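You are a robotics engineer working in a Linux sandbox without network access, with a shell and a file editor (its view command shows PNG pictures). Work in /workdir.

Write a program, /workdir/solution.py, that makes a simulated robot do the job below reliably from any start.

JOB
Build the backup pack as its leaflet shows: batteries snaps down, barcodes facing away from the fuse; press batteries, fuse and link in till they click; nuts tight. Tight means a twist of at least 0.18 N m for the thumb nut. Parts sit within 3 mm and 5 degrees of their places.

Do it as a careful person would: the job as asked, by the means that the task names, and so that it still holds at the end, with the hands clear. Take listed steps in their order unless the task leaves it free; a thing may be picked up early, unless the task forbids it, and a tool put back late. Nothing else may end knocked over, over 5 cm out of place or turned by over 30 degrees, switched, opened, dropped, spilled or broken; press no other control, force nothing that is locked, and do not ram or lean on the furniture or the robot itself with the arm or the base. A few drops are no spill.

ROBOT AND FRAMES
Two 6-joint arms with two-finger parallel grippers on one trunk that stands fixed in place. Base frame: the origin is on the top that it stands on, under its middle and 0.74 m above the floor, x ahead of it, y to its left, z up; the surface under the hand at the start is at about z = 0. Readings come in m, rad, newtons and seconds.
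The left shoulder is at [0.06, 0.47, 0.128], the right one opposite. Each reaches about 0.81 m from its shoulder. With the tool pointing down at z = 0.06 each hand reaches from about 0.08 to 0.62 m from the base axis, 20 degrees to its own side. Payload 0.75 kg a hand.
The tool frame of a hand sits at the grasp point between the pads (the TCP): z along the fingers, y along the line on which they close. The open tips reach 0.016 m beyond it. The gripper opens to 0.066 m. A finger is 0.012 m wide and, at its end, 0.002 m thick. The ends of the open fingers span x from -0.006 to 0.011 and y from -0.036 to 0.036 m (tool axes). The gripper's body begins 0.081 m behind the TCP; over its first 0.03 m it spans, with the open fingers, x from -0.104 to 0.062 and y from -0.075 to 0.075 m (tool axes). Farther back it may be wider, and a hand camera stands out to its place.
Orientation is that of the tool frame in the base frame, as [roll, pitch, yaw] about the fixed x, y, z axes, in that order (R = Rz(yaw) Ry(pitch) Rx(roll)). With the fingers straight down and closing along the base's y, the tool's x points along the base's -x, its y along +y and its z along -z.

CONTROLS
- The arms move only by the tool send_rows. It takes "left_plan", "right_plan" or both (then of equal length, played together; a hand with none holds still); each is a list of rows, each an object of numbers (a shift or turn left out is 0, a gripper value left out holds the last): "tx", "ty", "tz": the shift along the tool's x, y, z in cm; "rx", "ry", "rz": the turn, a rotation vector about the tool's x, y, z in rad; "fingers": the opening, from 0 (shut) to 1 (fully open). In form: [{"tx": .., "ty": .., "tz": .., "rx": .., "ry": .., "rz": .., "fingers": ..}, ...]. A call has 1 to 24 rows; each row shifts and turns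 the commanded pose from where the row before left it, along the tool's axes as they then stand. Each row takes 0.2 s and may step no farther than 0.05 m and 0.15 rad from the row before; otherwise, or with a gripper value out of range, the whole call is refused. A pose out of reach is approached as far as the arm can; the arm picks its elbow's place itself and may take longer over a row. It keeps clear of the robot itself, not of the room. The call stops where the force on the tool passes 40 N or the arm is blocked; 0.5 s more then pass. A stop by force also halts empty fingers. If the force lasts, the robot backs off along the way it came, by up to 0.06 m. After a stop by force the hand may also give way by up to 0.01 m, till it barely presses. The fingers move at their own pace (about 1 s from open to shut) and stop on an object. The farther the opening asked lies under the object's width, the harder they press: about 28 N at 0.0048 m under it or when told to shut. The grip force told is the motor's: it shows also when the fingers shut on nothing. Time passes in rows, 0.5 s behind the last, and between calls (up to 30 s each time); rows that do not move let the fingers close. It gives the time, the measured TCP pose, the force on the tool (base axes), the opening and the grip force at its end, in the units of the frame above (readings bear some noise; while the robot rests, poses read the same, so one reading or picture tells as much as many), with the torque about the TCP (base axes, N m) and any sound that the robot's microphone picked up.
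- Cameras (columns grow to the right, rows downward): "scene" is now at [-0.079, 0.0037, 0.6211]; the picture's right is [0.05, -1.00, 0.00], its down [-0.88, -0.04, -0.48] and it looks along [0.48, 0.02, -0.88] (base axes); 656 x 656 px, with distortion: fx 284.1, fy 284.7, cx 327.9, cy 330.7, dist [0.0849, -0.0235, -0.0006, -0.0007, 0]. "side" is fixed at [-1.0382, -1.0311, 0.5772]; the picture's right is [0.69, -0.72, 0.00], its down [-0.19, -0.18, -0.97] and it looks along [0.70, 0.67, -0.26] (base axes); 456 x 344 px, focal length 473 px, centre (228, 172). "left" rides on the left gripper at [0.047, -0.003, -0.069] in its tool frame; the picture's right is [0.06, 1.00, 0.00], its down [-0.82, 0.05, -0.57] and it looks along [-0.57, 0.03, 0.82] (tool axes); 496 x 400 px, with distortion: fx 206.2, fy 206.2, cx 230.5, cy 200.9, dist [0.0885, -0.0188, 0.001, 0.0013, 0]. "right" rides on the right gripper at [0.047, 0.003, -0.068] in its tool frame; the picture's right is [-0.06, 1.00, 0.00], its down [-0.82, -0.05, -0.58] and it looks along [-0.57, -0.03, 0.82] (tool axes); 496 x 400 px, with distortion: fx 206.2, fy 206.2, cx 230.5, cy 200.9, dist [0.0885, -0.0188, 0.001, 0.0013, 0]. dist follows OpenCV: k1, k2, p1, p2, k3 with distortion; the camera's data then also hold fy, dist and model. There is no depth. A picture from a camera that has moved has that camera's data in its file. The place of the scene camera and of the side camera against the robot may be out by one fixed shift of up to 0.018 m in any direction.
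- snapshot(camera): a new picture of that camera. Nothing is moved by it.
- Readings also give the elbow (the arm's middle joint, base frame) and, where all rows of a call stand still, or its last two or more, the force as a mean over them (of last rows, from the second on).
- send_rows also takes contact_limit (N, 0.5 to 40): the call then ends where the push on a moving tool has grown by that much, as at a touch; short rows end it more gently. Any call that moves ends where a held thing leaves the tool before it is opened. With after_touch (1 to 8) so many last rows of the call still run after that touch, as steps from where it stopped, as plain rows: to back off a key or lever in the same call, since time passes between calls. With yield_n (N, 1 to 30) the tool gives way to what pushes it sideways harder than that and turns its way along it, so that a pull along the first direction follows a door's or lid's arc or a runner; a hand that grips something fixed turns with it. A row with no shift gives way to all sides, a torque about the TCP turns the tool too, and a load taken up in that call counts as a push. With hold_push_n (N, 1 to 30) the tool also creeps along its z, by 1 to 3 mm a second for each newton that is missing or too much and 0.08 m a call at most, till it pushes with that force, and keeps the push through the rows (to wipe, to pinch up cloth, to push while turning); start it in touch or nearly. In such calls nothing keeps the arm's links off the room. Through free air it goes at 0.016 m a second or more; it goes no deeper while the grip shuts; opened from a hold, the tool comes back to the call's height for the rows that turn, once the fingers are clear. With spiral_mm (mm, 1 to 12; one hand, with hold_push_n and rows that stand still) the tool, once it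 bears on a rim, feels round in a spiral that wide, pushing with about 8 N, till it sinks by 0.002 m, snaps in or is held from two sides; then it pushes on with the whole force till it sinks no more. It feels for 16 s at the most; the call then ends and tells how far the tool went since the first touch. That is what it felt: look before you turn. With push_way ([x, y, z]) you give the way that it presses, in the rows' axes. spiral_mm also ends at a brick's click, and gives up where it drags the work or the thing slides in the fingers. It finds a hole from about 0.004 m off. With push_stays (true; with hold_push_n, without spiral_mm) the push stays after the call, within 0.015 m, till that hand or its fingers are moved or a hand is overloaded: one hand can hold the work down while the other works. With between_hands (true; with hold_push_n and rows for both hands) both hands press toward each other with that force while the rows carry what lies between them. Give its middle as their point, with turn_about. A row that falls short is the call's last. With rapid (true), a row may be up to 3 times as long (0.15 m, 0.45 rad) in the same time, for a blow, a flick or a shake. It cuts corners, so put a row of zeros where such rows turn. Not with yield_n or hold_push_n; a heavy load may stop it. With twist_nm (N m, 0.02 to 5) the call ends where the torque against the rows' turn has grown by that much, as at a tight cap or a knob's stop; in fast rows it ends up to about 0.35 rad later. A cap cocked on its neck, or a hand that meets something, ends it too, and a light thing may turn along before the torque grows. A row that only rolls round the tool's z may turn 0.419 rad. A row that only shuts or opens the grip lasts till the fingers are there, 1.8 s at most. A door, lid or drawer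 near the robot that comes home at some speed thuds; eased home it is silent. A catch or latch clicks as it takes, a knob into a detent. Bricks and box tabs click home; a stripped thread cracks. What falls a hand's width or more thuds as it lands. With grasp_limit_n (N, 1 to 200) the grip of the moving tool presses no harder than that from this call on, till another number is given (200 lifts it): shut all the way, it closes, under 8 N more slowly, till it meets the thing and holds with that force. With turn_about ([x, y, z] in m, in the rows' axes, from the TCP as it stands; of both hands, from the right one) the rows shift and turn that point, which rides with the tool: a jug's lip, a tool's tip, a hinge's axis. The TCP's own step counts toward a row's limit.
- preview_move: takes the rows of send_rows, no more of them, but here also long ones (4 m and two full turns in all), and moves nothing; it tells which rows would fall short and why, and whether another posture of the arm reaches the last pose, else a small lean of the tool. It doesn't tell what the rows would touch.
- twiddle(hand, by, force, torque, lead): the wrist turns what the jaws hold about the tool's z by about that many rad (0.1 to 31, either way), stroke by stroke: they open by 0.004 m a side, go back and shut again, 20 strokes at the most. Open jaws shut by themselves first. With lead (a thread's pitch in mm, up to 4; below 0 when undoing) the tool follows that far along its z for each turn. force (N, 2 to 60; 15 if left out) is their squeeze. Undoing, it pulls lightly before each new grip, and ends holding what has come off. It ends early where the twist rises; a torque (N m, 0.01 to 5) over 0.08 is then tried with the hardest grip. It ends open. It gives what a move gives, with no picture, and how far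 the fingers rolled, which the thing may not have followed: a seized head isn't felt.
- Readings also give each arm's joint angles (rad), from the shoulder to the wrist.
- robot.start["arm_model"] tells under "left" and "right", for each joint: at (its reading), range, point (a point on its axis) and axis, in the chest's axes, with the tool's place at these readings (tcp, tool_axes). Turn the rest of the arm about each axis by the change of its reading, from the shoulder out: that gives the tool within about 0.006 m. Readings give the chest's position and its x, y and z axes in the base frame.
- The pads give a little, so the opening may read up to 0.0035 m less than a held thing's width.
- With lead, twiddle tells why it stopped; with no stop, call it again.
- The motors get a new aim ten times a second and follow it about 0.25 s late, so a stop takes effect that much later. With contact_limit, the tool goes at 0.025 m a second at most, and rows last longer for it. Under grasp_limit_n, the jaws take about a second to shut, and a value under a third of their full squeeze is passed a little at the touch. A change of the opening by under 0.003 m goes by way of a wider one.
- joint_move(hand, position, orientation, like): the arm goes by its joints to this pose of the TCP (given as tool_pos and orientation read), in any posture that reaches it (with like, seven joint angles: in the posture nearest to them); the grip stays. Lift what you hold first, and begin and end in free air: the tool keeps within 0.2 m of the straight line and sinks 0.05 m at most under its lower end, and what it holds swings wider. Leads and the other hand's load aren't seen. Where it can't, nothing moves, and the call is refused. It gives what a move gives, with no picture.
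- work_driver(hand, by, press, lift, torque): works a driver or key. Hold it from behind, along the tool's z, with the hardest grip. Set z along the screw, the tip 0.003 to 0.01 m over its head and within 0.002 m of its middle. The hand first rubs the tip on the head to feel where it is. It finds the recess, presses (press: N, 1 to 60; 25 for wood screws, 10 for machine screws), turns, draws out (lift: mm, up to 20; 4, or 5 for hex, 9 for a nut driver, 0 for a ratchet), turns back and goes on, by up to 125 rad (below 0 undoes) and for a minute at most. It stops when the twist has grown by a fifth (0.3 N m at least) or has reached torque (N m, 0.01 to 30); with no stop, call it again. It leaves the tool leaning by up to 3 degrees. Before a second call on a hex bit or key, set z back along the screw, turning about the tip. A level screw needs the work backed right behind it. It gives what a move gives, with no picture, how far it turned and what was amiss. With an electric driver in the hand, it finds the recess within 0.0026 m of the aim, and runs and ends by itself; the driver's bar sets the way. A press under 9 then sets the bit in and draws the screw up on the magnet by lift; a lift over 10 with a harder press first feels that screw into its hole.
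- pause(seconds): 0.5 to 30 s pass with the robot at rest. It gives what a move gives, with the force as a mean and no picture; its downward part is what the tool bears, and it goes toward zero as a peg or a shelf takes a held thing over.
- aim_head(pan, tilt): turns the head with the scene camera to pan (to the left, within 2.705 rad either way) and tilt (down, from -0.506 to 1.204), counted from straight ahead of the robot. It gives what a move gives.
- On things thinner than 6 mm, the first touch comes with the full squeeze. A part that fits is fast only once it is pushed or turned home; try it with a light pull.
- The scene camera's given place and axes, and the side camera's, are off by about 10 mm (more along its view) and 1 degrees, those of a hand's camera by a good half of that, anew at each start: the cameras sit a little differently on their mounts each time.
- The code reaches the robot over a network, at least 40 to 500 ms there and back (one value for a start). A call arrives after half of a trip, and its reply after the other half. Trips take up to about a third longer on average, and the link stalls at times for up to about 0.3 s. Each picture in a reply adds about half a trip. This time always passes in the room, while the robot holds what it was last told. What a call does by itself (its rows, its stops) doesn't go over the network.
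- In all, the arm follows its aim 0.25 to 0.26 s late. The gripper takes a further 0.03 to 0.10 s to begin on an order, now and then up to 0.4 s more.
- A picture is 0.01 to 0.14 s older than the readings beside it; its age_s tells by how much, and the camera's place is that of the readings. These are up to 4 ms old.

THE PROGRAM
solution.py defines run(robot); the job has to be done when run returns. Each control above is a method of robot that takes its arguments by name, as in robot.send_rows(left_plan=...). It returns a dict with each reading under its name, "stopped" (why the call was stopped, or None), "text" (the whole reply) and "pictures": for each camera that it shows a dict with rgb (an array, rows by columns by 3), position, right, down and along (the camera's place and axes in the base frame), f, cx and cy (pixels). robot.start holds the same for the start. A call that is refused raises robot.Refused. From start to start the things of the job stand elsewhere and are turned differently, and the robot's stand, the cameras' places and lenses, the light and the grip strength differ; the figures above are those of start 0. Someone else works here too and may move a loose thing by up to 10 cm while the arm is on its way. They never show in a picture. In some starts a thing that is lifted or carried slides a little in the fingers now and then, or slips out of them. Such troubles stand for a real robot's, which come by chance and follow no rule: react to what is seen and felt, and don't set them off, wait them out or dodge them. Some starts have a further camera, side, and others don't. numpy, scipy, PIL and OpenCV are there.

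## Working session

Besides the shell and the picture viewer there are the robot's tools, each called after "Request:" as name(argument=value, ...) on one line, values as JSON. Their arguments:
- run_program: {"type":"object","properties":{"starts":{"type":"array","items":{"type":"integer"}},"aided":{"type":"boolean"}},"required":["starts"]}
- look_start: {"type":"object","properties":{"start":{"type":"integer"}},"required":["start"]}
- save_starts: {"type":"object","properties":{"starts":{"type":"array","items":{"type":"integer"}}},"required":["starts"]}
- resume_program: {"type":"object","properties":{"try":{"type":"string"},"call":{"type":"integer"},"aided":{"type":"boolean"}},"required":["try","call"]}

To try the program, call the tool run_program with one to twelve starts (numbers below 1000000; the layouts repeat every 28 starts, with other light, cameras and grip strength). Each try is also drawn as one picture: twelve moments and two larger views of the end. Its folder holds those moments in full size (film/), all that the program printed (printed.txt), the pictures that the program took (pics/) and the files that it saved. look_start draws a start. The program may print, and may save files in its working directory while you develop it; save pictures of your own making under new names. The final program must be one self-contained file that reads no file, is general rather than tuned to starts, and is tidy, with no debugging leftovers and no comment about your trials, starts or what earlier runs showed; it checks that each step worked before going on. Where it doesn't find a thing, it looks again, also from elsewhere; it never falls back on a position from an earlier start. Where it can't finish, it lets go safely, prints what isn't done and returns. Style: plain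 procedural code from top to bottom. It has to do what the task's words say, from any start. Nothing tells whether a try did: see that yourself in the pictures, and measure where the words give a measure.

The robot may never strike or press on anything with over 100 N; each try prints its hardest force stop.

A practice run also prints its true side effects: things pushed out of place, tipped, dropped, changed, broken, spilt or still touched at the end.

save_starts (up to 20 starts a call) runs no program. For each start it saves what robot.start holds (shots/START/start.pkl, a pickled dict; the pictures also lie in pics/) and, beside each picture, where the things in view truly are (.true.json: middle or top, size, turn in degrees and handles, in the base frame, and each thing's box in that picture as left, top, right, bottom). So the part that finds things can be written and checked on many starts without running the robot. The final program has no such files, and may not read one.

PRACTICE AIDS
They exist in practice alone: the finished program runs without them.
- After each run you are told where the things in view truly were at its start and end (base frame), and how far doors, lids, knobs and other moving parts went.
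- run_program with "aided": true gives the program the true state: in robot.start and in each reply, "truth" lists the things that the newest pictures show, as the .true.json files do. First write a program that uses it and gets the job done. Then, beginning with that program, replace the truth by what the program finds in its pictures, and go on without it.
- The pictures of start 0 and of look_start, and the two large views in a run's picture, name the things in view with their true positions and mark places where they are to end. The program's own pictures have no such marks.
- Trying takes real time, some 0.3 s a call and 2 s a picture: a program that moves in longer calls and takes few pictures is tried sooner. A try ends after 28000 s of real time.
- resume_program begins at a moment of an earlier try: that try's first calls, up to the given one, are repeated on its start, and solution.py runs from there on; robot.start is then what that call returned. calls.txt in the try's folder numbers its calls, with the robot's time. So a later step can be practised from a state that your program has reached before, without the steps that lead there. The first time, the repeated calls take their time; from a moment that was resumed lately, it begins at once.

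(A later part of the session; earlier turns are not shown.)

```bash
cd /workdir; cat src/k_job.py
```

```text
# ---------------------------------------------------------------- finding things

# Where the search for each stand begins.
SEARCH_FROM = {'base': (0.16, 0.0), 'battery board': (0.16, 0.28), 'parts board': (0.16, -0.24), 'leaflet': (0.3, 0.05)}


def survey(robot, world):
    """Parks the hands and finds the stands with the scene camera. Returns its picture, set right on the map."""
    for arm in world['arms']:
        park(arm, world)
    view = scene_view(robot)
    for stand, (x, y) in SEARCH_FROM.items():
        before = world['surveyed'].get(stand, pose((x, y, 0), (0, 0, -90 * DEG)))
        found = find_stand(view, world, stand, before, 0.13)
        if found is None:
            found = find_stand(scene_view(robot), world, stand, before, 0.25)
        if found is None and stand not in world:
            raise Trouble(f'the {stand} is not in sight')
        if found is not None and (stand not in world or np.any(np.abs(gap(before, found)) > spread(5, 5, 5, 2, 2, 2))):
            world[stand] = found @ inv(before) @ world.get(stand, before)
            world['surveyed'][stand] = found
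            for arm in world['arms']:
                arm['fixes'] = [fix for fix in arm['fixes'] if fix['stand'] != stand]
    solids = placed(inv(world['base']), surroundings(world, stands=WORK_STANDS))
    T = search(view, world['base'], solids, spread(15, 15, 15, 1.5, 1.5, 1.5), radius=0.012, yaws=(0,))[0]
    log('scene', gap(world['base'], T) / spread(1, 1, 1, 1, 1, 1), view=view, T=T, solids=solids)
    view['camera'] = world['base'] @ inv(T) @ view['camera']
    return view


def look_from(arm, world, stand, goal, in_front=()):
    """A picture from a high pose, and whether the stand in it has shown where the camera truly is."""
    take_turn(arm, world)
    try:
        travel(arm, world, goal, FULL_OPENING)
    except Trouble as trouble:
        print(trouble)
    view = hand_view(arm)
    view['held'] = [dict(solid, colour='held') for solid in in_front]
    sure = sight_stand(arm, view, world, stand)
    return dict(view, held=[]), sure


def nearest_stand(world, spot):
    return min(WORK_STANDS, key=lambda stand: clearance(spot[None] * [1, 1, 0], placed(world[stand], STANDS[stand][:1]), 1.0)[0])


def examine(world, part, spot, guess=None):
    """Looks at a spot from several sides for a lost part. Returns whether it was found."""
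    stand, kind = nearest_stand(world, spot), part['kind']
    arm, goals = viewpoints(world, world['arms'], spot, 4)
    looks = [look_from(arm, world, stand, goal, [] if guess is None else placed(guess, PARTS[kind]))
             for goal in sorted(goals, key=lambda T: inverse(arm['hand'], T)[5])]
    views = [view for view, sure in looks if sure] or [view for view, _ in looks[:1]]
    T = locate(views, kind, surroundings(world), spot, [T for T in (guess, part['last at']) if T is not None])
    if T is None:
        return False
    if kind in ROUND:
        upright = abs(T[2, 2]) > 0.995
        T = T @ about(2, -yaw_of(inv(world[stand]) @ T) * T[2, 2] if upright else -np.arctan2(T[2, 0], T[2, 1]))
    part.update(on=stand, at=inv(world[stand]) @ T, votes=0)
    for view in views:
        check_barcode(view, world, part)
    log('FOUND', kind, stand, (T @ MIDDLES[kind])[:3, 3] / MM, T[:3, 2], truth_of(arm, part))
    return True


def new_spots(view, world, part, tried):
    """Places in a picture where a lost part may lie, the nearest to where it was lost first."""
    spots = [places[0] for _, places in patches(view, part['kind'], surroundings(world))
             if all(np.linalg.norm(places - other, axis=1).min() > 0.025 for other in tried)]
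    spots = [spot for spot in spots if np.linalg.norm((spot - part['near'])[:2]) < 0.4]
    log('spots', [(spot / MM).round() for spot in spots], view=view)
    return sorted(spots, key=lambda spot: np.linalg.norm(spot - part['near']))[:2]


def find_part(robot, world, part):
    """Looks for a lost part with the scene camera, then all over with the hands' cameras. Returns whether found."""
    view = survey(robot, world)
    if part['kind'] == 'plate':
        guess = plate_guess(view, surroundings(world), part['near'])
        if examine(world, part, (guess @ MIDDLES['plate'])[:3, 3], guess):
            return True
    over = [part['near'] * [1, 1, 0]] + [(world[stand] @ at(x, y))[:3, 3] for stand in WORK_STANDS
                                         for x in (-80, 80) for y in (-70, 70)]
    over.sort(key=lambda spot: np.linalg.norm(spot - part['near']))
    tried = []
    while len(tried) < 12:
        for spot in new_spots(view, world, part, tried):
            tried.append(spot)
            if examine(world, part, spot):
                return True
        goals = []
        while over and not goals:
            stand = nearest_stand(world, over[0])
            arm, goals = viewpoints(world, world['arms'], over.pop(0), 1)
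        if not goals:
            break
        view = look_from(arm, world, stand, goals[0])[0]
    print(f"the {part['kind']} is nowhere to be seen")
    return False


def map_neighbours(view, world, counts):
    """Sets the things round the base right on the map, where a hand's picture shows more of them than any before."""
    for stand in counts:
        solids = solids_of(world, stand)
        others = surroundings(world, stands=[other for other in WORK_STANDS if other != stand])
        T, share, count = search(view, world[stand], solids, spread(10, 10, 0.3, 0.1, 0.1, 2), others, 0.02, (-2, 0, 2))
        log('map', stand, share, count, gap(world[stand], T) / spread(1, 1, 1, 1, 1, 1), view=view, T=T, solids=solids, others=others)
        if share > 0.5 and count > counts[stand]:
            world[stand], counts[stand] = pose(T[:3, 3] * [1, 1, 0], (0, 0, yaw_of(T))), count


def get_to_know(world):
    """Lets each hand's camera see the stands that it works on."""
    left, right = world['arms']
    counts = {stand: 50 for stand in STANDS if stand != 'base'}
    for arm, stand, x in ((right, 'base', 40), (right, 'base', 130), (right, 'parts board', 0),
                          (left, 'base', -30), (left, 'base', -130)):
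        for goal in viewpoints(world, [arm], (world[stand] @ at(x, 0, 30))[:3, 3], 3)[1]:
            view, sure = look_from(arm, world, stand, goal)
            if sure and stand == 'base':
                map_neighbours(view, world, counts)
            if sure:
                break


def read_barcode(world, battery):
    """Looks at a battery till it is clear where its barcode is; reads those beside it too."""
    stand, T = battery['on'], place_of(world, battery)
    arm, goals = viewpoints(world, world['arms'], (T @ MIDDLES['battery'])[:3, 3], 8)
    for goal in [goal for goal in goals if abs(faces_camera(goal @ arm['mount'], T)) > 0.28][:4]:
        view, sure = look_from(arm, world, stand, goal)
        for part in world['parts']:
            if sure and part['on'] == stand and part['kind'] == 'battery' and part['votes'] == 0:
                if sight_part(view, world, part, NEAR_ITS_PLACE):
                    check_barcode(view, world, part)
        if battery['votes']:
            return
    lose(world, battery, 'does not show its barcode')


# ---------------------------------------------------------------- the job

ATTEMPTS = 12


def in_seat(world, part, seat):
    """Whether a part stands in its seat, though perhaps not fully home."""
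    D = inv(world['base'] @ seat) @ place_of(world, part)
    rim, depth = RIMS[part['kind']]
    return (np.hypot(*D[:2, 3]) < 0.003 and D[2, 3] < rim - depth / 2 and D[2, 2] > 0.97
            and (part['kind'] in ROUND or D[0, 0] > 0.97 or (part['kind'] != 'battery' and D[0, 0] < -0.97)))


def carry_once(world, part, seat):
    """Takes a part one carry nearer to its seat. Returns whether it is in it now, fast and as it should be."""
    kind = part['kind']
    if kind == 'battery' and part['votes'] == 0:
        read_barcode(world, part)
    choice = plan(world, world['arms'], part, seat)
    part['stuck'] = 0 if choice else part['stuck'] + 1
    if choice is None:
        lose(world, part, 'lies where neither hand can take it')
    arm, grasp, place = choice
    take_turn(arm, world)
    begun = place['way'] == 'seat' and in_seat(world, part, seat) and not part['jammed']
    pick(arm, world, part, grasp)
    arm['heard'] = ''
    if begun:
        goal = world['base'] @ place['at'] @ inv(part['at'])
    else:
        part.update(clicked=False, jammed=False)
        move(arm, backed(tool(arm), 0.022), stride=0.008, push=0)
        injected(arm, world, part, place)
        if place['way'] != 'seat':
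            put_down(arm, world, place)
            return False
        goal = enter(arm, world, place)
    if kind == 'nut':
        screw_down(arm, world, place)
        return True
    (lay_on if kind == 'plate' else press_home)(arm, world, place, goal)
    view = hand_view(arm)
    if not (sight_stand(arm, view, world, 'base') and sight_part(view, world, part, spread(1, 1, 0.3, 1, 1, 1.5))):
        lose(world, part, 'is not seen in its place')
    log('SEATED', kind, gap(place['at'], part['at']) / spread(1, 1, 1, 1, 1, 1), truth_of(arm, part))
    return check_barcode(view, world, part) and in_seat(world, part, seat)


def free_hand(arm, world):
    """Puts down what a hand holds, on the rest that is easiest to get to."""
    part = arm['held']
    room = room_of(world)
    rests = [rest for way in ('upright', 'lying', 'as it is') for rest in rests_for(world, part, room['solids'], way)]
    goals = np.array([world[rest['stand']] @ rest['at'] @ inv(part['at']) for rest in rests])
    costs = hand_costs(arm, goals, np.full(len(goals), part['opening']), room, load=0.008)
    costs += [5 * (rest['way'] != 'upright') for rest in rests]
    for k in np.argsort(costs)[:3]:
        try:
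            if arm['held'] and np.isfinite(costs[k]):
                put_down(arm, world, rests[k], unsure=True)
        except Trouble as trouble:
            print(trouble)
    if arm['held']:
        travel(arm, world, in_the_open(arm, world, tool(arm)))
        send(arm, rows_through(arm, [raised(arm['aim'], -0.11)]), contact_limit=6)
        arm['held'] = None
        part.update(on=None, near=tool(arm)[:3, 3])
        grip(arm, part['opening'])


def fit_part(robot, world, part, seat):
    """Gets a part into its seat, looking again and beginning anew after each mishap. Returns whether it is there."""
    for _ in range(ATTEMPTS):
        try:
            for arm in world['arms']:
                if arm['held']:
                    survey(robot, world)
                    free_hand(arm, world)
            if part['stuck'] > 2 or (part['on'] is None and not find_part(robot, world, part)):
                break
            if carry_once(world, part, seat):
                return True
        except (Trouble, robot.Refused) as trouble:
            print(trouble)
            log('TROUBLE', trouble)
            if part['trying']:
                part['failures'].append(part['trying'])
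                part['trying'] = None
    return False


def steps_of(world):
    """The leaflet's steps: what goes where on the base."""
    seats = ([('battery', at(x, y, DECK)) for x, y in SOCKETS] + [('clamp plate', at(0, STUDS[0][1], PLATE_SEAT))]
             + [('thumb nut', at(x, y, NUT_SEAT)) for x, y in STUDS]
             + [('fuse', at(*FUSE_SOCKET, DECK)), ('link', at(*LINK_SOCKET, DECK))])
    return [(name, part, seat) for part, (name, seat) in zip(world['parts'], seats)]


def get_ready(robot, world):
    survey(robot, world)
    for arm in world['arms']:
        calibrate(arm)
    get_to_know(world)


def new_world(robot):
    return dict(arms=[new_arm(robot, hand) for hand in ('left', 'right')], surveyed={},
                parts=[{'kind': kind, 'on': stand, 'at': T, 'last at': None, 'trying': None, 'failures': [],
                        'votes': 0, 'clicked': False, 'jammed': False, 'stuck': 0}
                       for stand in STOCK for kind, T in STOCK[stand]])


def finish(world, steps):
    for arm in world['arms']:
        try:
            if arm['held']:
                free_hand(arm, world)
        except (Trouble, arm['robot'].Refused) as trouble:
            print(trouble)
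        park(arm, world)
    print('Not done: ' + ', '.join(name for name, *_ in steps) if steps else 'The backup pack is built.')


def run(robot):
    world = new_world(robot)
    steps = steps_of(world)
    try:
        get_ready(robot, world)
        checkpoint(world, 'ready')
        while steps and fit_part(robot, world, *steps[0][1:]):
            steps.pop(0)
            checkpoint(world, 'step%d' % (11 - len(steps)))
    except (Trouble, robot.Refused) as trouble:
        print(trouble)
    finish(world, steps)
```

```bash
cd /workdir; sed -n 224,368p runs/035_start105/log.txt | cut -c1-200
```

```text
 220  355.8  stroke True 5.665 4.633 [-0.6   1.99  4.3 ] 24.5 0.05
 226  368.5  stroke True 5.661 3.732 [-0.5   1.49  3.2 ] 24.5 0.04
 232  380.3  stroke True 5.674 2.829 [-0.6   2.29  1.9 ] 24.6 0.04
 238  392.4  stroke True 5.662 1.928 [-0.5   2.19  2.1 ] 24.7 0.07
 244  403.7   > send_rows ['stopped in row 11 (right hand): the torque grew by the amount asked; the commanded pose is now the measured one']
 244  403.7  stroke False 3.595 1.356 [-7.7  -3.61  1.2 ] 23.3 -0.18
 249  408.2 [104] sight base 0.762 224 [-0.06  0.4  -0.3  -0.01 -0.22  0.28] unlike 0.004
 249  408.2 [105] part nut 0.828 67 0.946 [ 0.08  0.06  0.23 -0.   -0.06 -0.01]
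 249  408.2  nut at [81.98 20.11 76.58] TRUE [0.215, -0.064, 0.082] yaw 15.0 tilt 0 foot 75
 250  410.3  settle [-2.41 -0.59 -0.31 -0.07 -0.    0.41]
 251  411.3  settle [-1.88 -1.34  1.29  0.02  0.11  0.01]
 252  412.3  settle [-3.03 -1.17  0.99 -0.07 -0.35  0.42]
 253  413.2  settle [-3.39  0.74 -2.11 -0.24 -0.4   0.42]
 258  420.8   > send_rows ['stopped in row 5 (right hand): the torque grew by the amount asked; the commanded pose is now the measured one']
 258  420.8  stroke False 0.343 1.528 [1.55 1.57 3.1 ] 24.4 -0.17
 264  430.7 [106] sight base 0.783 214 [-0.07  0.17 -0.34 -0.02  0.09  0.1 ] unlike 0.002
 264  430.7 [107] part nut 0.836 66 0.945 [ 0.06  0.01  0.12 -0.05 -0.05 -0.  ]
 264  430.7  nut at [82.03 20.06 76.64] TRUE [0.215, -0.064, 0.082] yaw 15.0 tilt 0 foot 75
 265  432.8  settle [-2.66 -0.94 -0.5   0.13 -0.07  0.52]
 266  433.7  settle [-2.25 -0.88  1.1   0.12  0.09  0.29]
 267  434.7  settle [-1.57 -1.46  1.3   0.23  0.15  0.23]
 268  435.7  settle [-1.44 -1.52  1.3   0.23  0.15  0.23]
 272  441.6   > send_rows ['stopped in row 8 (right hand): the torque grew by the amount asked; the commanded pose is now the measured one']
 272  441.6  stroke False 0.578 1.552 [ 1.81 -0.25  2.24] 24.4 -0.46
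 277  446.6 [108] sight base 0.767 226 [ 0.35 -0.07 -0.13 -0.07 -0.02 -0.17] unlike 0.002
 277  446.6 [109] part nut 0.853 69 0.945 [ 0.04  0.01  0.09  0.03 -0.05  0.01]
 277  446.6  nut at [82.   20.05 76.64] TRUE [0.215, -0.064, 0.082] yaw 11.0 tilt 0 foot 75
 278  448.6  settle [-2.08 -0.32 -0.03 -0.06 -0.03  0.35]
 279  449.7  settle [-1.55 -1.08  0.97 -0.01 -0.04  0.12]
 280  450.9  settle [-2.13 -0.99  0.47 -0.1  -0.2   0.52]
 281  451.9  settle [-1.61 -0.67  0.47 -0.18 -0.15  0.24]
 285  458.5   > send_rows ['stopped in row 8 (right hand): the torque grew by the amount asked; the commanded pose is now the measured one']
 285  458.5  stroke False 0.668 1.538 [-8.85  2.69  1.27] 22.9 -0.36
 290  463.7 [110] sight base 0.763 215 [-0.06  0.03 -0.51  0.   -0.06 -0.05] unlike 0.002
 290  463.7 [111] part nut 0.848 66 0.947 [ 0.04  0.01  0.08 -0.05 -0.06  0.01]
 290  463.7  nut at [82.01 20.05 76.62] TRUE [0.215, -0.064, 0.082] yaw 8.0 tilt 0 foot 75
 291  465.8  settle [-1.67 -1.85 -0.26 -0.18 -0.09  0.18]
 292  466.7  settle [-2.21 -1.31 -0.56  0.17  0.02  0.18]
 293  467.7  settle [-2.04 -1.46 -0.66  0.12  0.08  0.47]
 294  468.7  settle [-1.88 -1.61 -0.66  0.23  0.08  0.35]
 298  472.8   > send_rows ['stopped in row 3 (right hand): the torque grew by the amount asked; the commanded pose is now the measured one']
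 298  472.8  stroke False 0.042 1.616 [2.35 1.33 2.08] 25.4 -0.11
 303  476.9 [112] sight base 0.74 199 [ 0.01 -0.05  0.61  0.08  0.07  0.07] unlike 0.003
 303  476.9 [113] part nut 0.834 67 0.946 [ 0.04 -0.    0.11 -0.02 -0.04  0.02]
 303  476.9  nut at [82.02 20.04 76.72] TRUE [0.215, -0.064, 0.082] yaw 8.0 tilt 0 foot 75
 304  478.9  settle [-1.98 -1.19 -0.45  0.   -0.02  0.14]
 305  479.9  settle [-1.31 -1.78  0.55  0.    0.04  0.14]
 306  480.9  settle [-1.51 -2.08 -0.75  0.23  0.16  0.14]
 307  481.9  settle [-1.4  -1.82  1.25  0.   -0.02  0.14]
 311  486.4   > send_rows ['stopped in row 3 (right hand): the torque grew by the amount asked; the commanded pose is now the measured one']
 311  486.4  stroke False 0.067 1.711 [-2.51 -0.55  1.87] 24.9 -0.09
 316  490.6 [114] sight base 0.745 204 [0.08 0.12 0.17 0.   0.   0.06] unlike 0.002
 316  490.6 [115] part nut 0.847 70 0.946 [ 0.04  0.    0.05 -0.07 -0.08 -0.  ]
 316  490.6  nut at [82.03 20.05 76.76] TRUE [0.215, -0.064, 0.082] yaw 8.0 tilt 0 foot 75
 317  492.5  settle [-1.84 -1.43 -1.63  0.01 -0.01  0.31]
 318  493.5  settle [-1.75 -1.39 -0.63  0.01 -0.01  0.25]
 319  494.5  settle [-1.33 -2.41  1.57  0.12 -0.01  0.14]
 320  495.4  settle [-1.01 -2.39  1.57  0.01  0.05  0.2 ]
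 324  499.6   > send_rows ['stopped in row 3 (right hand): the torque grew by the amount asked; the commanded pose is now the measured one']
 324  499.6  stroke False 0.046 1.755 [0.35 0.68 1.29] 25.5 -0.09
 329  503.7 [116] sight base 0.776 210 [ 0.04 -0.27 -0.1   0.09  0.04  0.01] unlike 0.002
 329  503.7 [117] part nut 0.831 66 0.946 [ 0.05  0.   -0.02 -0.   -0.04  0.03]
 329  503.7  nut at [82.02 20.05 76.74] TRUE [0.215, -0.064, 0.082] yaw 8.0 tilt 0 foot 75
 330  505.8  settle [-2.39 -0.21 -2.26 -0.08 -0.04  0.03]
 331  506.8  settle [-2.4  -0.43 -2.16 -0.08 -0.04  0.09]
 332  507.7  settle [-2.37 -0.52 -2.16 -0.08 -0.04  0.09]
 333  508.7  settle [-2.33 -0.61 -2.26 -0.08 -0.04  0.09]
 337  512.9   > send_rows ['stopped in row 3 (right hand): the torque grew by the amount asked; the commanded pose is now the measured one']
 337  512.9  stroke False 0.047 1.728 [2.19 1.62 2.29] 25.1 -0.13
 342  517.0 [118] sight base 0.779 211 [-0.18  0.21  0.18 -0.11 -0.03 -0.01] unlike 0.002
 342  517.0 [119] part nut 0.853 69 0.949 [ 0.04  0.01  0.02 -0.05 -0.07  0.01]
 342  517.0  nut at [82.02 20.05 76.75] TRUE [0.215, -0.064, 0.082] yaw 8.0 tilt 0 foot 75
 343  519.0  settle [-2.45 -1.04 -2.36  0.01 -0.04  0.2 ]
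 344  520.0  settle [-2.42 -1.36 -0.96  0.12 -0.15  0.14]
 345  521.0  settle [-1.96 -1.71 -0.26  0.14 -0.04  0.42]
 346  521.9  settle [-1.92 -1.8  -0.06  0.13 -0.04  0.31]
 350  528.0   > send_rows ['stopped in row 10 (right hand): the torque grew by the amount asked; the commanded pose is now the measured one']
 350  528.0  stroke False 0.7 1.638 [-0.34  0.17  1.21] 24.4 -0.15
 355  533.1 [120] sight base 0.781 212 [ 0.06 -0.24 -0.22  0.03  0.04  0.05] unlike 0.002
 355  533.1 [121] part nut 0.842 68 0.947 [ 0.06  0.02 -0.05 -0.01 -0.06  0.01]
 355  533.1  nut at [82.01 20.08 76.59] TRUE [0.215, -0.064, 0.082] yaw 7.0 tilt 0 foot 75
 356  535.3  settle [-1.09 -2.49  0.15 -0.19 -0.12  0.07]
 357  536.2  settle [-1.37 -2.61  0.35  0.05 -0.01  0.24]
 358  537.2  settle [-1.53 -2.46  0.15  0.05 -0.01  0.24]
 359  538.2  settle [-1.61 -2.27  0.05  0.05 -0.01  0.24]
 363  542.4   > send_rows ['stopped in row 3 (right hand): the torque grew by the amount asked; the commanded pose is now the measured one']
 363  542.4  stroke False 0.068 1.575 [0.66 0.71 0.53] 25.7 -0.1
 368  546.5 [122] sight base 0.734 203 [ 0.24 -0.19  0.04 -0.12 -0.21 -0.07] unlike 0.004
 368  546.5 [123] part nut 0.842 69 0.946 [ 0.04  0.    0.1   0.01 -0.05  0.02]
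 368  546.5  nut at [82.01 20.05 76.67] TRUE [0.215, -0.064, 0.082] yaw 7.0 tilt 0 foot 75
 369  548.7  settle [-1.42 -1.12 -0.32 -0.05  0.04  0.18]
 370  549.7  settle [-1.32 -1.62 -0.12  0.07  0.04  0.18]
 371  550.6  settle [-1.57 -1.28 -0.12 -0.1  -0.07  0.18]
 372  551.6  settle [-1.77 -1.05 -0.12 -0.1  -0.07  0.18]
 376  556.8   > send_rows ['stopped in row 5 (right hand): the torque grew by the amount asked; the commanded pose is now the measured one']
 376  556.8  stroke False 0.293 1.627 [-5.36  0.31  1.9 ] 24.3 -0.48
 381  561.4 [124] sight base 0.775 211 [-0.38  0.44 -0.16  0.18  0.17 -0.07] unlike 0.003
 381  561.4 [125] part nut 0.838 65 0.944 [ 0.04  0.    0.04 -0.04 -0.07  0.01]
 381  561.4  nut at [82.03 20.05 76.67] TRUE [0.215, -0.064, 0.082] yaw 11.0 tilt 0 foot 75
 382  563.4  settle [-1.74 -0.72 -0.59 -0.05 -0.18  0.11]
 383  564.3  settle [-0.8  -1.96 -0.29  0.24  0.1   0.11]
 384  565.3  settle [-1.26 -1.61 -0.29  0.13  0.05  0.22]
 385  566.3  settle [-1.28 -1.83  0.91  0.13 -0.07  0.23]
 387  568.5  TROUBLE the nut is not tight
 387  568.5  plan nut right total 5.716 first 5.716 base seat [82. 20. 75.] w 27.0 37.0 tip [-2.12  2.12  3.5 ] lean 0.084 0.0
 390  580.0 [126] sight base 0.626 227 [ 0.8  -0.45  0.79 -0.53  0.35 -0.24] unlike 0.32
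 390  580.0 [127] part nut 0.575 42 0.918 [ 0.26  0.67 -0.04 -0.05  0.02 -0.05]
 391  582.9  settle [ 0.87  1.34 -0.92  0.14  0.3   0.15]
 392  584.1  at grasp [ 0.91  1.22 -0.25  0.13  0.19  0.2 ] [-0.1  0.3  0.5]
 393  585.0  gripped 25.2 [ 0.65 -0.51  0.15  0.43  0.3   0.14] [0.5 1.8 4.9]
 396  588.2   > send_rows ['stopped in row 3 (right hand): the torque grew by the amount asked; the commanded pose is now the measured one']
 396  588.2  stroke False 0.235 1.588 [3.49 1.5  1.77] 25.2 -0.41
 401  592.5 [128] sight base 0.619 220 [ 0.03 -0.23  0.08 -0.02  0.02  0.04] unlike 0.011
 401  592.5 [129] part nut 0.636 48 0.934 [-0.11  0.2  -1.11  0.05  0.02 -0.  ]
 401  592.5  nut at [81.76 19.97 75.48] TRUE [0.215, -0.064, 0.082] yaw 10.0 tilt 0 foot 75
 402  595.5  settle [4.2  1.61 0.08 0.31 0.34 0.12]
 403  596.4  settle [ 3.48  2.29  0.38 -0.    0.17  0.52]
 404  597.4  settle [3.28 1.99 0.28 0.13 0.11 0.35]
 405  598.4  settle [ 2.77  2.96  0.18 -0.22  0.05  0.35]
 405  598.4  TROUBLE the right hand can't get to its place
 405  598.4  plan nut right total 5.992 first 5.992 base seat [82. 20. 75.] w 27.0 37.0 tip [0.  3.  3.5] lean 0.051 0.0
 408  612.9 [130] sight base 0.837 159 [ 0.47  0.13 -0.13 -0.24 -0.19 -0.16] unlike 0.159
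 408  612.9 [131] part nut 0.799 59 0.94 [ 0.02  0.06  0.05 -0.1  -0.16  0.25]
 409  614.6  settle [-1.34  2.51 -0.94  0.1   0.2   0.25]
 410  615.6  settle [-1.87  1.2   0.85  0.1   0.15  0.14]
 411  616.8  at grasp [-1.44  2.22  0.34 -0.13  0.03  0.25] [0.4 0.4 0.4]
 412  617.8  gripped 25.5 [-0.85 -0.25  1.34  0.27 -0.08  0.07] [-0.4 -1.2  6.2]
 415  621.4  stroke True 0.445 0.465 [-0.81 -0.61 -0.5 ] 25.5 0.08
 421  630.8   > send_rows ['stopped in row 6 (right hand): the torque grew by the amount asked; the commanded pose is now the measured one']
 421  630.8  stroke False 0.399 0.401 [-0.41  1.49 -0.3 ] 24.3 -0.12
 427  643.2 [132] sight base 0.851 157 [-0.66 -0.04  0.11 -0.01 -0.17  0.09] unlike 0.011
 427  643.2 [133] part nut 0.834 66 0.942 [-0.02  0.14  0.36 -0.1  -0.12  0.03]
 427  643.2  nut at [81.88 20.05 75.76] TRUE [0.215, -0.064, 0.082] yaw 10.0 tilt 0 foot 75
 428  645.1  settle [-2.52  1.1   0.47  0.04 -0.21  0.37]
 429  646.0  settle [-2.6   1.28  0.67  0.04 -0.21  0.37]
 430  647.0  settle [-2.78  1.21  0.57  0.04 -0.33  0.37]
 431  648.0  settle [-2.69  1.25  0.47  0.04 -0.21  0.37]
 436  655.1   > send_rows ['stopped in row 6 (right hand): the torque grew by the amount asked; the commanded pose is now the measured one']
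 436  655.1  stroke False 0.332 0.707 [-3.32 -2.81  0.29] 24.5 -0.49
 441  662.6 [134] sight base 0.862 161 [-0.    0.08 -0.01  0.06 -0.08  0.13] unlike 0.003
 441  662.6 [135] part nut 0.845 68 0.943 [ 0.01  0.07  0.19 -0.1  -0.12  0.02]
 441  662.6  nut at [81.96 20.05 75.9 ] TRUE [0.215, -0.064, 0.082] yaw 10.0 tilt 0 foot 75
 441  662.6  CHECKPOINT step8 cpu 87
 441  662.6  plan nut right total 13.034 first 6.462 base upright [  3.  -44.   22.1] w 27.0 37.0 tip [0.  0.  4.5] lean 0.0 0.0
 443  683.4 [136] sight parts board 0.532 54 [ 0.75  0.79  0.11  0.26 -0.09  0.  ] unlike 0.27
```

```bash
cd /workdir; cat src/j_handle.py
```

```text
# ---------------------------------------------------------------- getting about

# Halfway between the robot's pole and the far side of the stands, where the hand has room to turn.
OPEN_LINE = 0.18


def highest(arm, world, T):
    """The pose over T in which the hand and its load clear everything, or the highest that the arm reaches."""
    part = arm['held']
    top = aloft(T, clear_height(world), corners_of(part['kind'], T @ part['at'])[:, 2].min() if part else 1.0)
    ladder = np.array([T + share * (top - T) for share in np.linspace(1, 0, 16)])
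    return ladder[np.argmax(np.minimum(leeway(arm['hand'], as_read(arm['fix'], ladder)), -0.008))]


def in_the_open(arm, world, T):
    """An upright pose beside T with room all round, the wrist rolled as at T."""
    side = SIDE[arm['hand']]
    via = pose((OPEN_LINE, -side * np.clip(-side * T[1, 3], 0.02, 0.28), T[2, 3])) @ DOWN
    rolls = side * inverse(arm['hand'], as_read(arm['fix'], np.array([via, T])))[:, 5]
    return highest(arm, world, via @ about(2, rolls[1] - rolls[0]))


def route(arm, world, start, end):
    """Poses that lead from start to end at a safe height, clear of the robot's body and of the leaflet."""
    leaflet = placed(world['leaflet'], STANDS['leaflet']) if 'leaflet' in world else []
    ways = []
    for vias in ([], [end], [start], [start, end]):
        goals = [start] + [in_the_open(arm, world, T) for T in vias] + [end]
        line = line_through(dict(arm, read=as_read(arm['fix'], start)), goals[1:], 0.02)
        free = clearance(hand_points(as_true(arm['fix'], line), FULL_OPENING), leaflet, 0.03).min(1) - 0.012
        margins = np.minimum(leeway(arm['hand'], line), free)
        ways.append((margins.min() - min(margins[0], margins[-1], 0.004), goals))
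        if ways[-1][0] > -0.002:
            break
    if len(ways) > 1: log('detour', [round(w[0] * 1000, 1) for w in ways])
    return max(ways, key=lambda way: way[0])[1]


def travel(arm, world, goal, opening=None, down=True):
    """Takes the tool up and across to over a pose, and down to it if asked."""
    up = highest(arm, world, tool(arm))
    if not arm['aim known']:
        move(arm, up, stride=0.02, push=0)
        regain_aim(arm)
    up = as_read(arm['fix'], up)
    arm['fix'] = nearest_fix(arm, goal)[0]
    goals = route(arm, world, as_true(arm['fix'], up), highest(arm, world, goal))
    if not move(arm, *goals, *([goal] if down else []), opening=opening):
        if np.linalg.norm((tool(arm) - (goal if down else goals[-1]))[:3, 3]) > 0.015:
            raise Trouble(f"the {arm['hand']} hand can't get over its place")


def park(arm, world):
    """Takes a hand out to its own side, clear of the work and of the scene camera's view."""
    if not arm['parked']:
        rest = pose((0.22, -0.34 * SIDE[arm['hand']], 0)) @ hand_at(0, 0, 150, -90)
        for _ in range(3):
            try:
                travel(arm, world, rest)
                break
            except (Trouble, arm['robot'].Refused) as trouble:
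                print(trouble)
        arm['parked'] = True


def take_turn(arm, world):
    """Parks the other arm, so that this one has the room to itself."""
    for other in world['arms']:
        if other is not arm:
            park(other, world)


def hover(arm, world, goal, first, opening=None):
    """One step toward a pose from which to look. Where the readings' error isn't known yet, it stays high."""
    if first or np.linalg.norm(gap(goal, tool(arm))[:3]) > 0.012:
        travel(arm, world, goal, opening, down=not first or nearest_fix(arm, goal)[1] < 0.11)
    else:
        move(arm, goal, stride=0.015)


def off_by(arm, goal):
    """How far the tool is from a pose, with its tilt counted in."""
    return np.linalg.norm((tool(arm) - goal)[:3, 3] * [1, 1, 0.5]) + 0.1 * np.linalg.norm(gap(goal, tool(arm))[3:])


def height_over(arm, goal):
    return (tool(arm) - goal)[2, 3]


# ---------------------------------------------------------------- picking and placing

NEAR_ITS_PLACE = spread(2.5, 2.5, 0.4, 1.2, 1.2, 3.5)
# How high above its seat a part first meets it, and how much deeper it is surely in.
RIMS = {'battery': (0.0118, 0.0026), 'fuse': (0.0099, 0.003), 'link': (0.012, 0.003),
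        'plate': (0.015, 0.005), 'nut': (0.010, 0.0022)}
DITHER = [(0, 0), (0, 0), (1.3, 0), (-1.3, 0), (0, 1.3), (0, -1.3)]


def forget(world, part):
    """Has a part looked for anew before it is touched again."""
    T = place_of(world, part)
    part.update({'on': None, 'last at': T, 'near': (T @ MIDDLES[part['kind']])[:3, 3]})


def lose(world, part, why):
    forget(world, part)
    raise Trouble(f"the {part['kind']} {why}")


def check_barcode(view, world, part):
    """Adds what a picture shows of a battery's barcode to what is known. Returns whether that still holds."""
    if part['kind'] != 'battery':
        return True
    vote = barcode_vote(view, place_of(world, part), surroundings(world, part))
    part['votes'] += vote
    if part['votes'] < 0:
        part.update(at=part['at'] @ at(yaw=180), votes=1)
    return vote >= 0


def over_top(world, part, goal):
    """How far the tool must be drawn up from a pose for its fingertips to clear a part."""
    return max(corners_of(part['kind'], place_of(world, part))[:, 2].max() - hand_points(goal, 0.0)[:, 2].min(), 0)


def pick(arm, world, part, grasp):
    """Shuts the fingers on a part."""
    stand = part['on']
    goal = place_of(world, part) @ grasp['at']
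    part['trying'] = (arm['hand'], goal)
    above = over_top(world, part, goal)
    for attempt in range(5):
        hover(arm, world, backed(goal, above + 0.016), attempt == 0, grasp['opening'])
        view = hand_view(arm)
        sure = sight_stand(arm, view, world, stand)
        seen = sight_part(view, world, part, NEAR_ITS_PLACE * (1 if sure else np.array([2.5, 2.5, 2, 1, 1, 1])))
        goal = place_of(world, part) @ grasp['at']
        miss = off_by(arm, backed(goal, above + 0.016))
        if miss < 0.006 and (seen or attempt > 1):
            break
    if not seen:
        lose(world, part, 'is not where it was')
    if miss > 0.012:
        raise Trouble(f"something keeps the hand from the {part['kind']}")
    if not check_barcode(view, world, part):
        raise Trouble("the battery's barcode is not where it was thought to be")
    settle(arm, backed(goal, above + 0.003), max((grasp['opening'] - grasp['width']) / 2 - 0.0025, 0.0015))
    move(arm, goal, stride=0.008, push=0)
    log('at grasp', gap(goal, tool(arm)) / spread(1, 1, 1, 1, 1, 1), arm['force'])
    if np.linalg.norm(gap(goal @ PADS, tool(arm) @ PADS)[:3]) > 0.0055:
        raise Trouble(f"the fingers do not get round the {part['kind']}")
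    grip(arm, 0)
    log('gripped', arm['width'] * 1000, gap(goal, tool(arm)) / spread(1, 1, 1, 1, 1, 1), arm['force'])
    if not -0.0035 < arm['width'] - grasp['width'] < 0.002:
        grip(arm, grasp['opening'])
        lose(world, part, 'was not between the fingers')
    miss = gap(goal @ PADS, tool(arm) @ PADS) * [1, 0, 1, 0, 1, 0]
    held_at = PADS @ inv(pose(miss[:3], miss[3:])) @ inv(grasp['at'] @ PADS)
    part.update({'on': 'hand', 'at': held_at, 'grasped at': held_at, 'last at': place_of(world, part),
                 'width': arm['width'], 'opening': grasp['opening']})
    arm['held'] = part


def line_up(arm, world, place, rim, within, aside=(0, 0)):
    """Brings the held part to just above where it first meets its place. Returns the tool's pose at the place."""
    part, stand = arm['held'], place['stand']
    goal = world[stand] @ place['at'] @ inv(part['at'])
    part['trying'] = (arm['hand'], goal)
    for attempt in range(5):
        hover(arm, world, raised(goal, rim + 0.013), attempt == 0 and off_by(arm, raised(goal, rim + 0.013)) > 0.012)
        view = hand_view(arm)
        seen = sight_held(arm, view)
        sure = sight_stand(arm, view, world, stand)
        if not sure and attempt > 0 and place['way'] == 'seat':
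            raise Trouble(f'the {stand} is not in sight')
        goal = world[stand] @ place['at'] @ inv(part['at'])
        if (sure or attempt > 0) and off_by(arm, raised(goal, rim + 0.013)) < 0.005 and (seen or attempt > 1):
            break
    if not seen and place['way'] == 'seat':
        raise Trouble(f"the {part['kind']} does not sit as expected in the fingers")
    along = unit(np.cross(goal[:3, 1], (0, 0, 1)))
    goal = pose((aside[0] * along + aside[1] * goal[:3, 1]) * MM) @ goal
    settle(arm, raised(goal, rim + 0.0025), within, stride=0.005)
    return goal


def let_go(arm, world, place):
    """Opens the fingers on a part that stands in a place, and draws them up clear of it."""
    part = arm['held']
    move(arm, tool(arm), push=0)
    arm['held'] = None
    part.update(on=place['stand'], at=place['at'], trying=None)
    grip(arm, min(part['opening'], part['width'] + 0.009))
    move(arm, backed(tool(arm), over_top(world, part, tool(arm)) + 0.014), stride=0.012, push=0)


def put_down(arm, world, place, unsure=False):
    """Sets the held part down on a rest. Where it may topple, or sat badly in the hand, it is looked at anew."""
    goal = line_up(arm, world, place, 0.008, 0.002)
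    move(arm, raised(goal, -0.001), stride=0.004, push=1.5)
    log('put down', gap(world[place['stand']] @ place['at'], tool(arm) @ arm['held']['at']) / spread(1, 1, 1, 1, 1, 1), arm['force'])
    part = arm['held']
    let_go(arm, world, place)
    if unsure or place['way'] == 'as it is':
        forget(world, part)


def enter(arm, world, place):
    """Gets the held part over the rim of its seat. Returns the tool's pose at the seat."""
    part = arm['held']
    rim, depth = RIMS[part['kind']]
    for aside in DITHER:
        goal = line_up(arm, world, place, rim, 0.0011, aside)
        move(arm, raised(goal, rim - depth - 0.0035), stride=0.003, push=0.1)
        log('entered', part['kind'], gap(world['base'] @ place['at'], tool(arm) @ part['at']) / spread(1, 1, 1, 1, 1, 1), arm['force'], truth_of(arm, part))
        if height_over(arm, goal) > rim - depth and part['kind'] != 'nut':
            send(arm, [{}] * 3, hold_push_n=5, spiral_mm=5, push_way=(-tool(arm)[2, :3]).tolist())
            lose_aim(arm)
            log('spiral', gap(world['base'] @ place['at'], tool(arm) @ part['at']) / spread(1, 1, 1, 1, 1, 1), arm['force'])
        if height_over(arm, goal) <= rim - depth and np.linalg.norm((tool(arm) - goal)[:2, 3]) < 0.008:
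            return goal
        move(arm, raised(tool(arm), rim + 0.01 - height_over(arm, goal)), stride=0.008, push=0)
        if not arm['aim known']:
            regain_aim(arm)
    raise Trouble(f"the {part['kind']} does not go into its place")


def clicked(arm):
    return 'snap' in arm['heard'] or 'click' in arm['heard']


def press_home(arm, world, place, goal):
    """Presses the held part into its socket till it clicks, and lets go."""
    part = arm['held']
    for force in (13, 19, 25):
        cocked = force > 13 and (height_over(arm, goal) > 0.004 or np.linalg.norm((tool(arm) - goal)[:2, 3]) > 0.005)
        if not clicked(arm) and not cocked:
            move(arm, raised(tool(arm), -max(height_over(arm, goal), 0)), stride=0.004, push=force)
            log('pressed', force, gap(world['base'] @ place['at'], tool(arm) @ part['at']) / spread(1, 1, 1, 1, 1, 1), arm['force'], arm['heard'])
    part['clicked'] = part['clicked'] or clicked(arm)
    let_go(arm, world, place)
    if not part['clicked']:
        part['jammed'] = True
        lose(world, part, 'has not clicked')


def lay_on(arm, world, place, goal):
    """Lowers the held plate along the studs till it lies on the batteries, and lets go."""
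    move(arm, raised(tool(arm), -height_over(arm, goal)), stride=0.003, push=3)
    log('down', gap(world['base'] @ place['at'], tool(arm) @ arm['held']['at']) / spread(1, 1, 1, 1, 1, 1), arm['force'])
    if height_over(arm, goal) > 0.003:
        raise Trouble('the plate does not go down the studs')
    let_go(arm, world, place)


# ---------------------------------------------------------------- the thumb nuts

STROKE = 2.85
PITCH = 0.001
NUT_OPENING = 0.038
# Well above the 0.18 N m that count as tight.
TIGHTENING_TWIST = 0.3


def rolled(arm, T):
    """T, turned round its own z as the tool now is."""
    return T @ about(2, yaw_of(inv(T) @ tool(arm)))


def sight_nut(arm, world, nut):
    """With the hand above a nut on its stud, finds how high the nut is over its seat."""
    view = hand_view(arm)
    if not (sight_stand(arm, view, world, 'base') and sight_part(view, world, nut, spread(0.4, 0.4, 2.5, 1, 1, 1))):
        lose(world, nut, 'is not on its stud')
    log('nut at', nut['at'][:3, 3] / MM, truth_of(arm, nut))
    return nut['at'][2, 3] - NUT_SEAT * MM


def screw_down(arm, world, place):
    """Runs the held nut down its stud with a light grip, and tightens it slowly with the full one.

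    It is tight once the twist has stopped two strokes in a row, and it is seen to lie on the plate.
    """
    nut, side = arm['held'], SIDE[arm['hand']]
    seat = world['base'] @ place['at']
    axis = seat @ at(yaw=round(yaw_of(inv(seat) @ tool(arm) @ inv(DOWN)) / DEG)) @ TURNING_GRASP
    height = (tool(arm) @ nut['at'] - seat)[2, 3]
    arm['held'], stops = None, 0
    rest_at(arm, tool(arm))
    for stroke in range(18):
        nut.update(on='base', at=raised(place['at'], height))
        nearly = height < 0.0019
        grip(arm, 0, grasp_limit_n=200 if nearly else 10)
        gripped, begin = arm['width'] > 0.022, side * arm['joints'][5]
        free = gripped and roll_to(arm, STROKE, *((0.1, TIGHTENING_TWIST) if nearly else (0.41, 0.12)))
        height = max(height - PITCH * (side * arm['joints'][5] - begin) / (2 * np.pi), 0)
        stops = stops + 1 if gripped and nearly and not free else 0
        log('stroke', free, side * arm['joints'][5] - begin, height * 1000, (tool(arm) - axis)[:3, 3] * 1000, arm['width'] * 1000, arm['reply'][arm['hand'] + '_moment'][2])
        grip(arm, NUT_OPENING, grasp_limit_n=200)
        if not free or not arm['aim known'] or stroke == 1:
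            move(arm, raised(rolled(arm, axis), height + 0.022), stride=0.01, push=0)
            regain_aim(arm)
            move(arm, raised(axis, height + 0.02), stride=0.01)
            nut['at'] = raised(place['at'], height)
            height = max(sight_nut(arm, world, nut), 0)
            if stops >= 2 and height < 0.0015:
                return
            settle(arm, raised(axis, height + 0.013), 0.0015, stride=0.006)
        if not stops or side * arm['joints'][5] > STROKE - 1.5:
            roll_to(arm, 0 if stops else -STROKE, 0.41)
        move(arm, raised(rolled(arm, axis), height - 0.001), stride=0.006, push=0)
        rest_at(arm, raised(axis, height - 0.001))
    raise Trouble('the nut is not tight')
```

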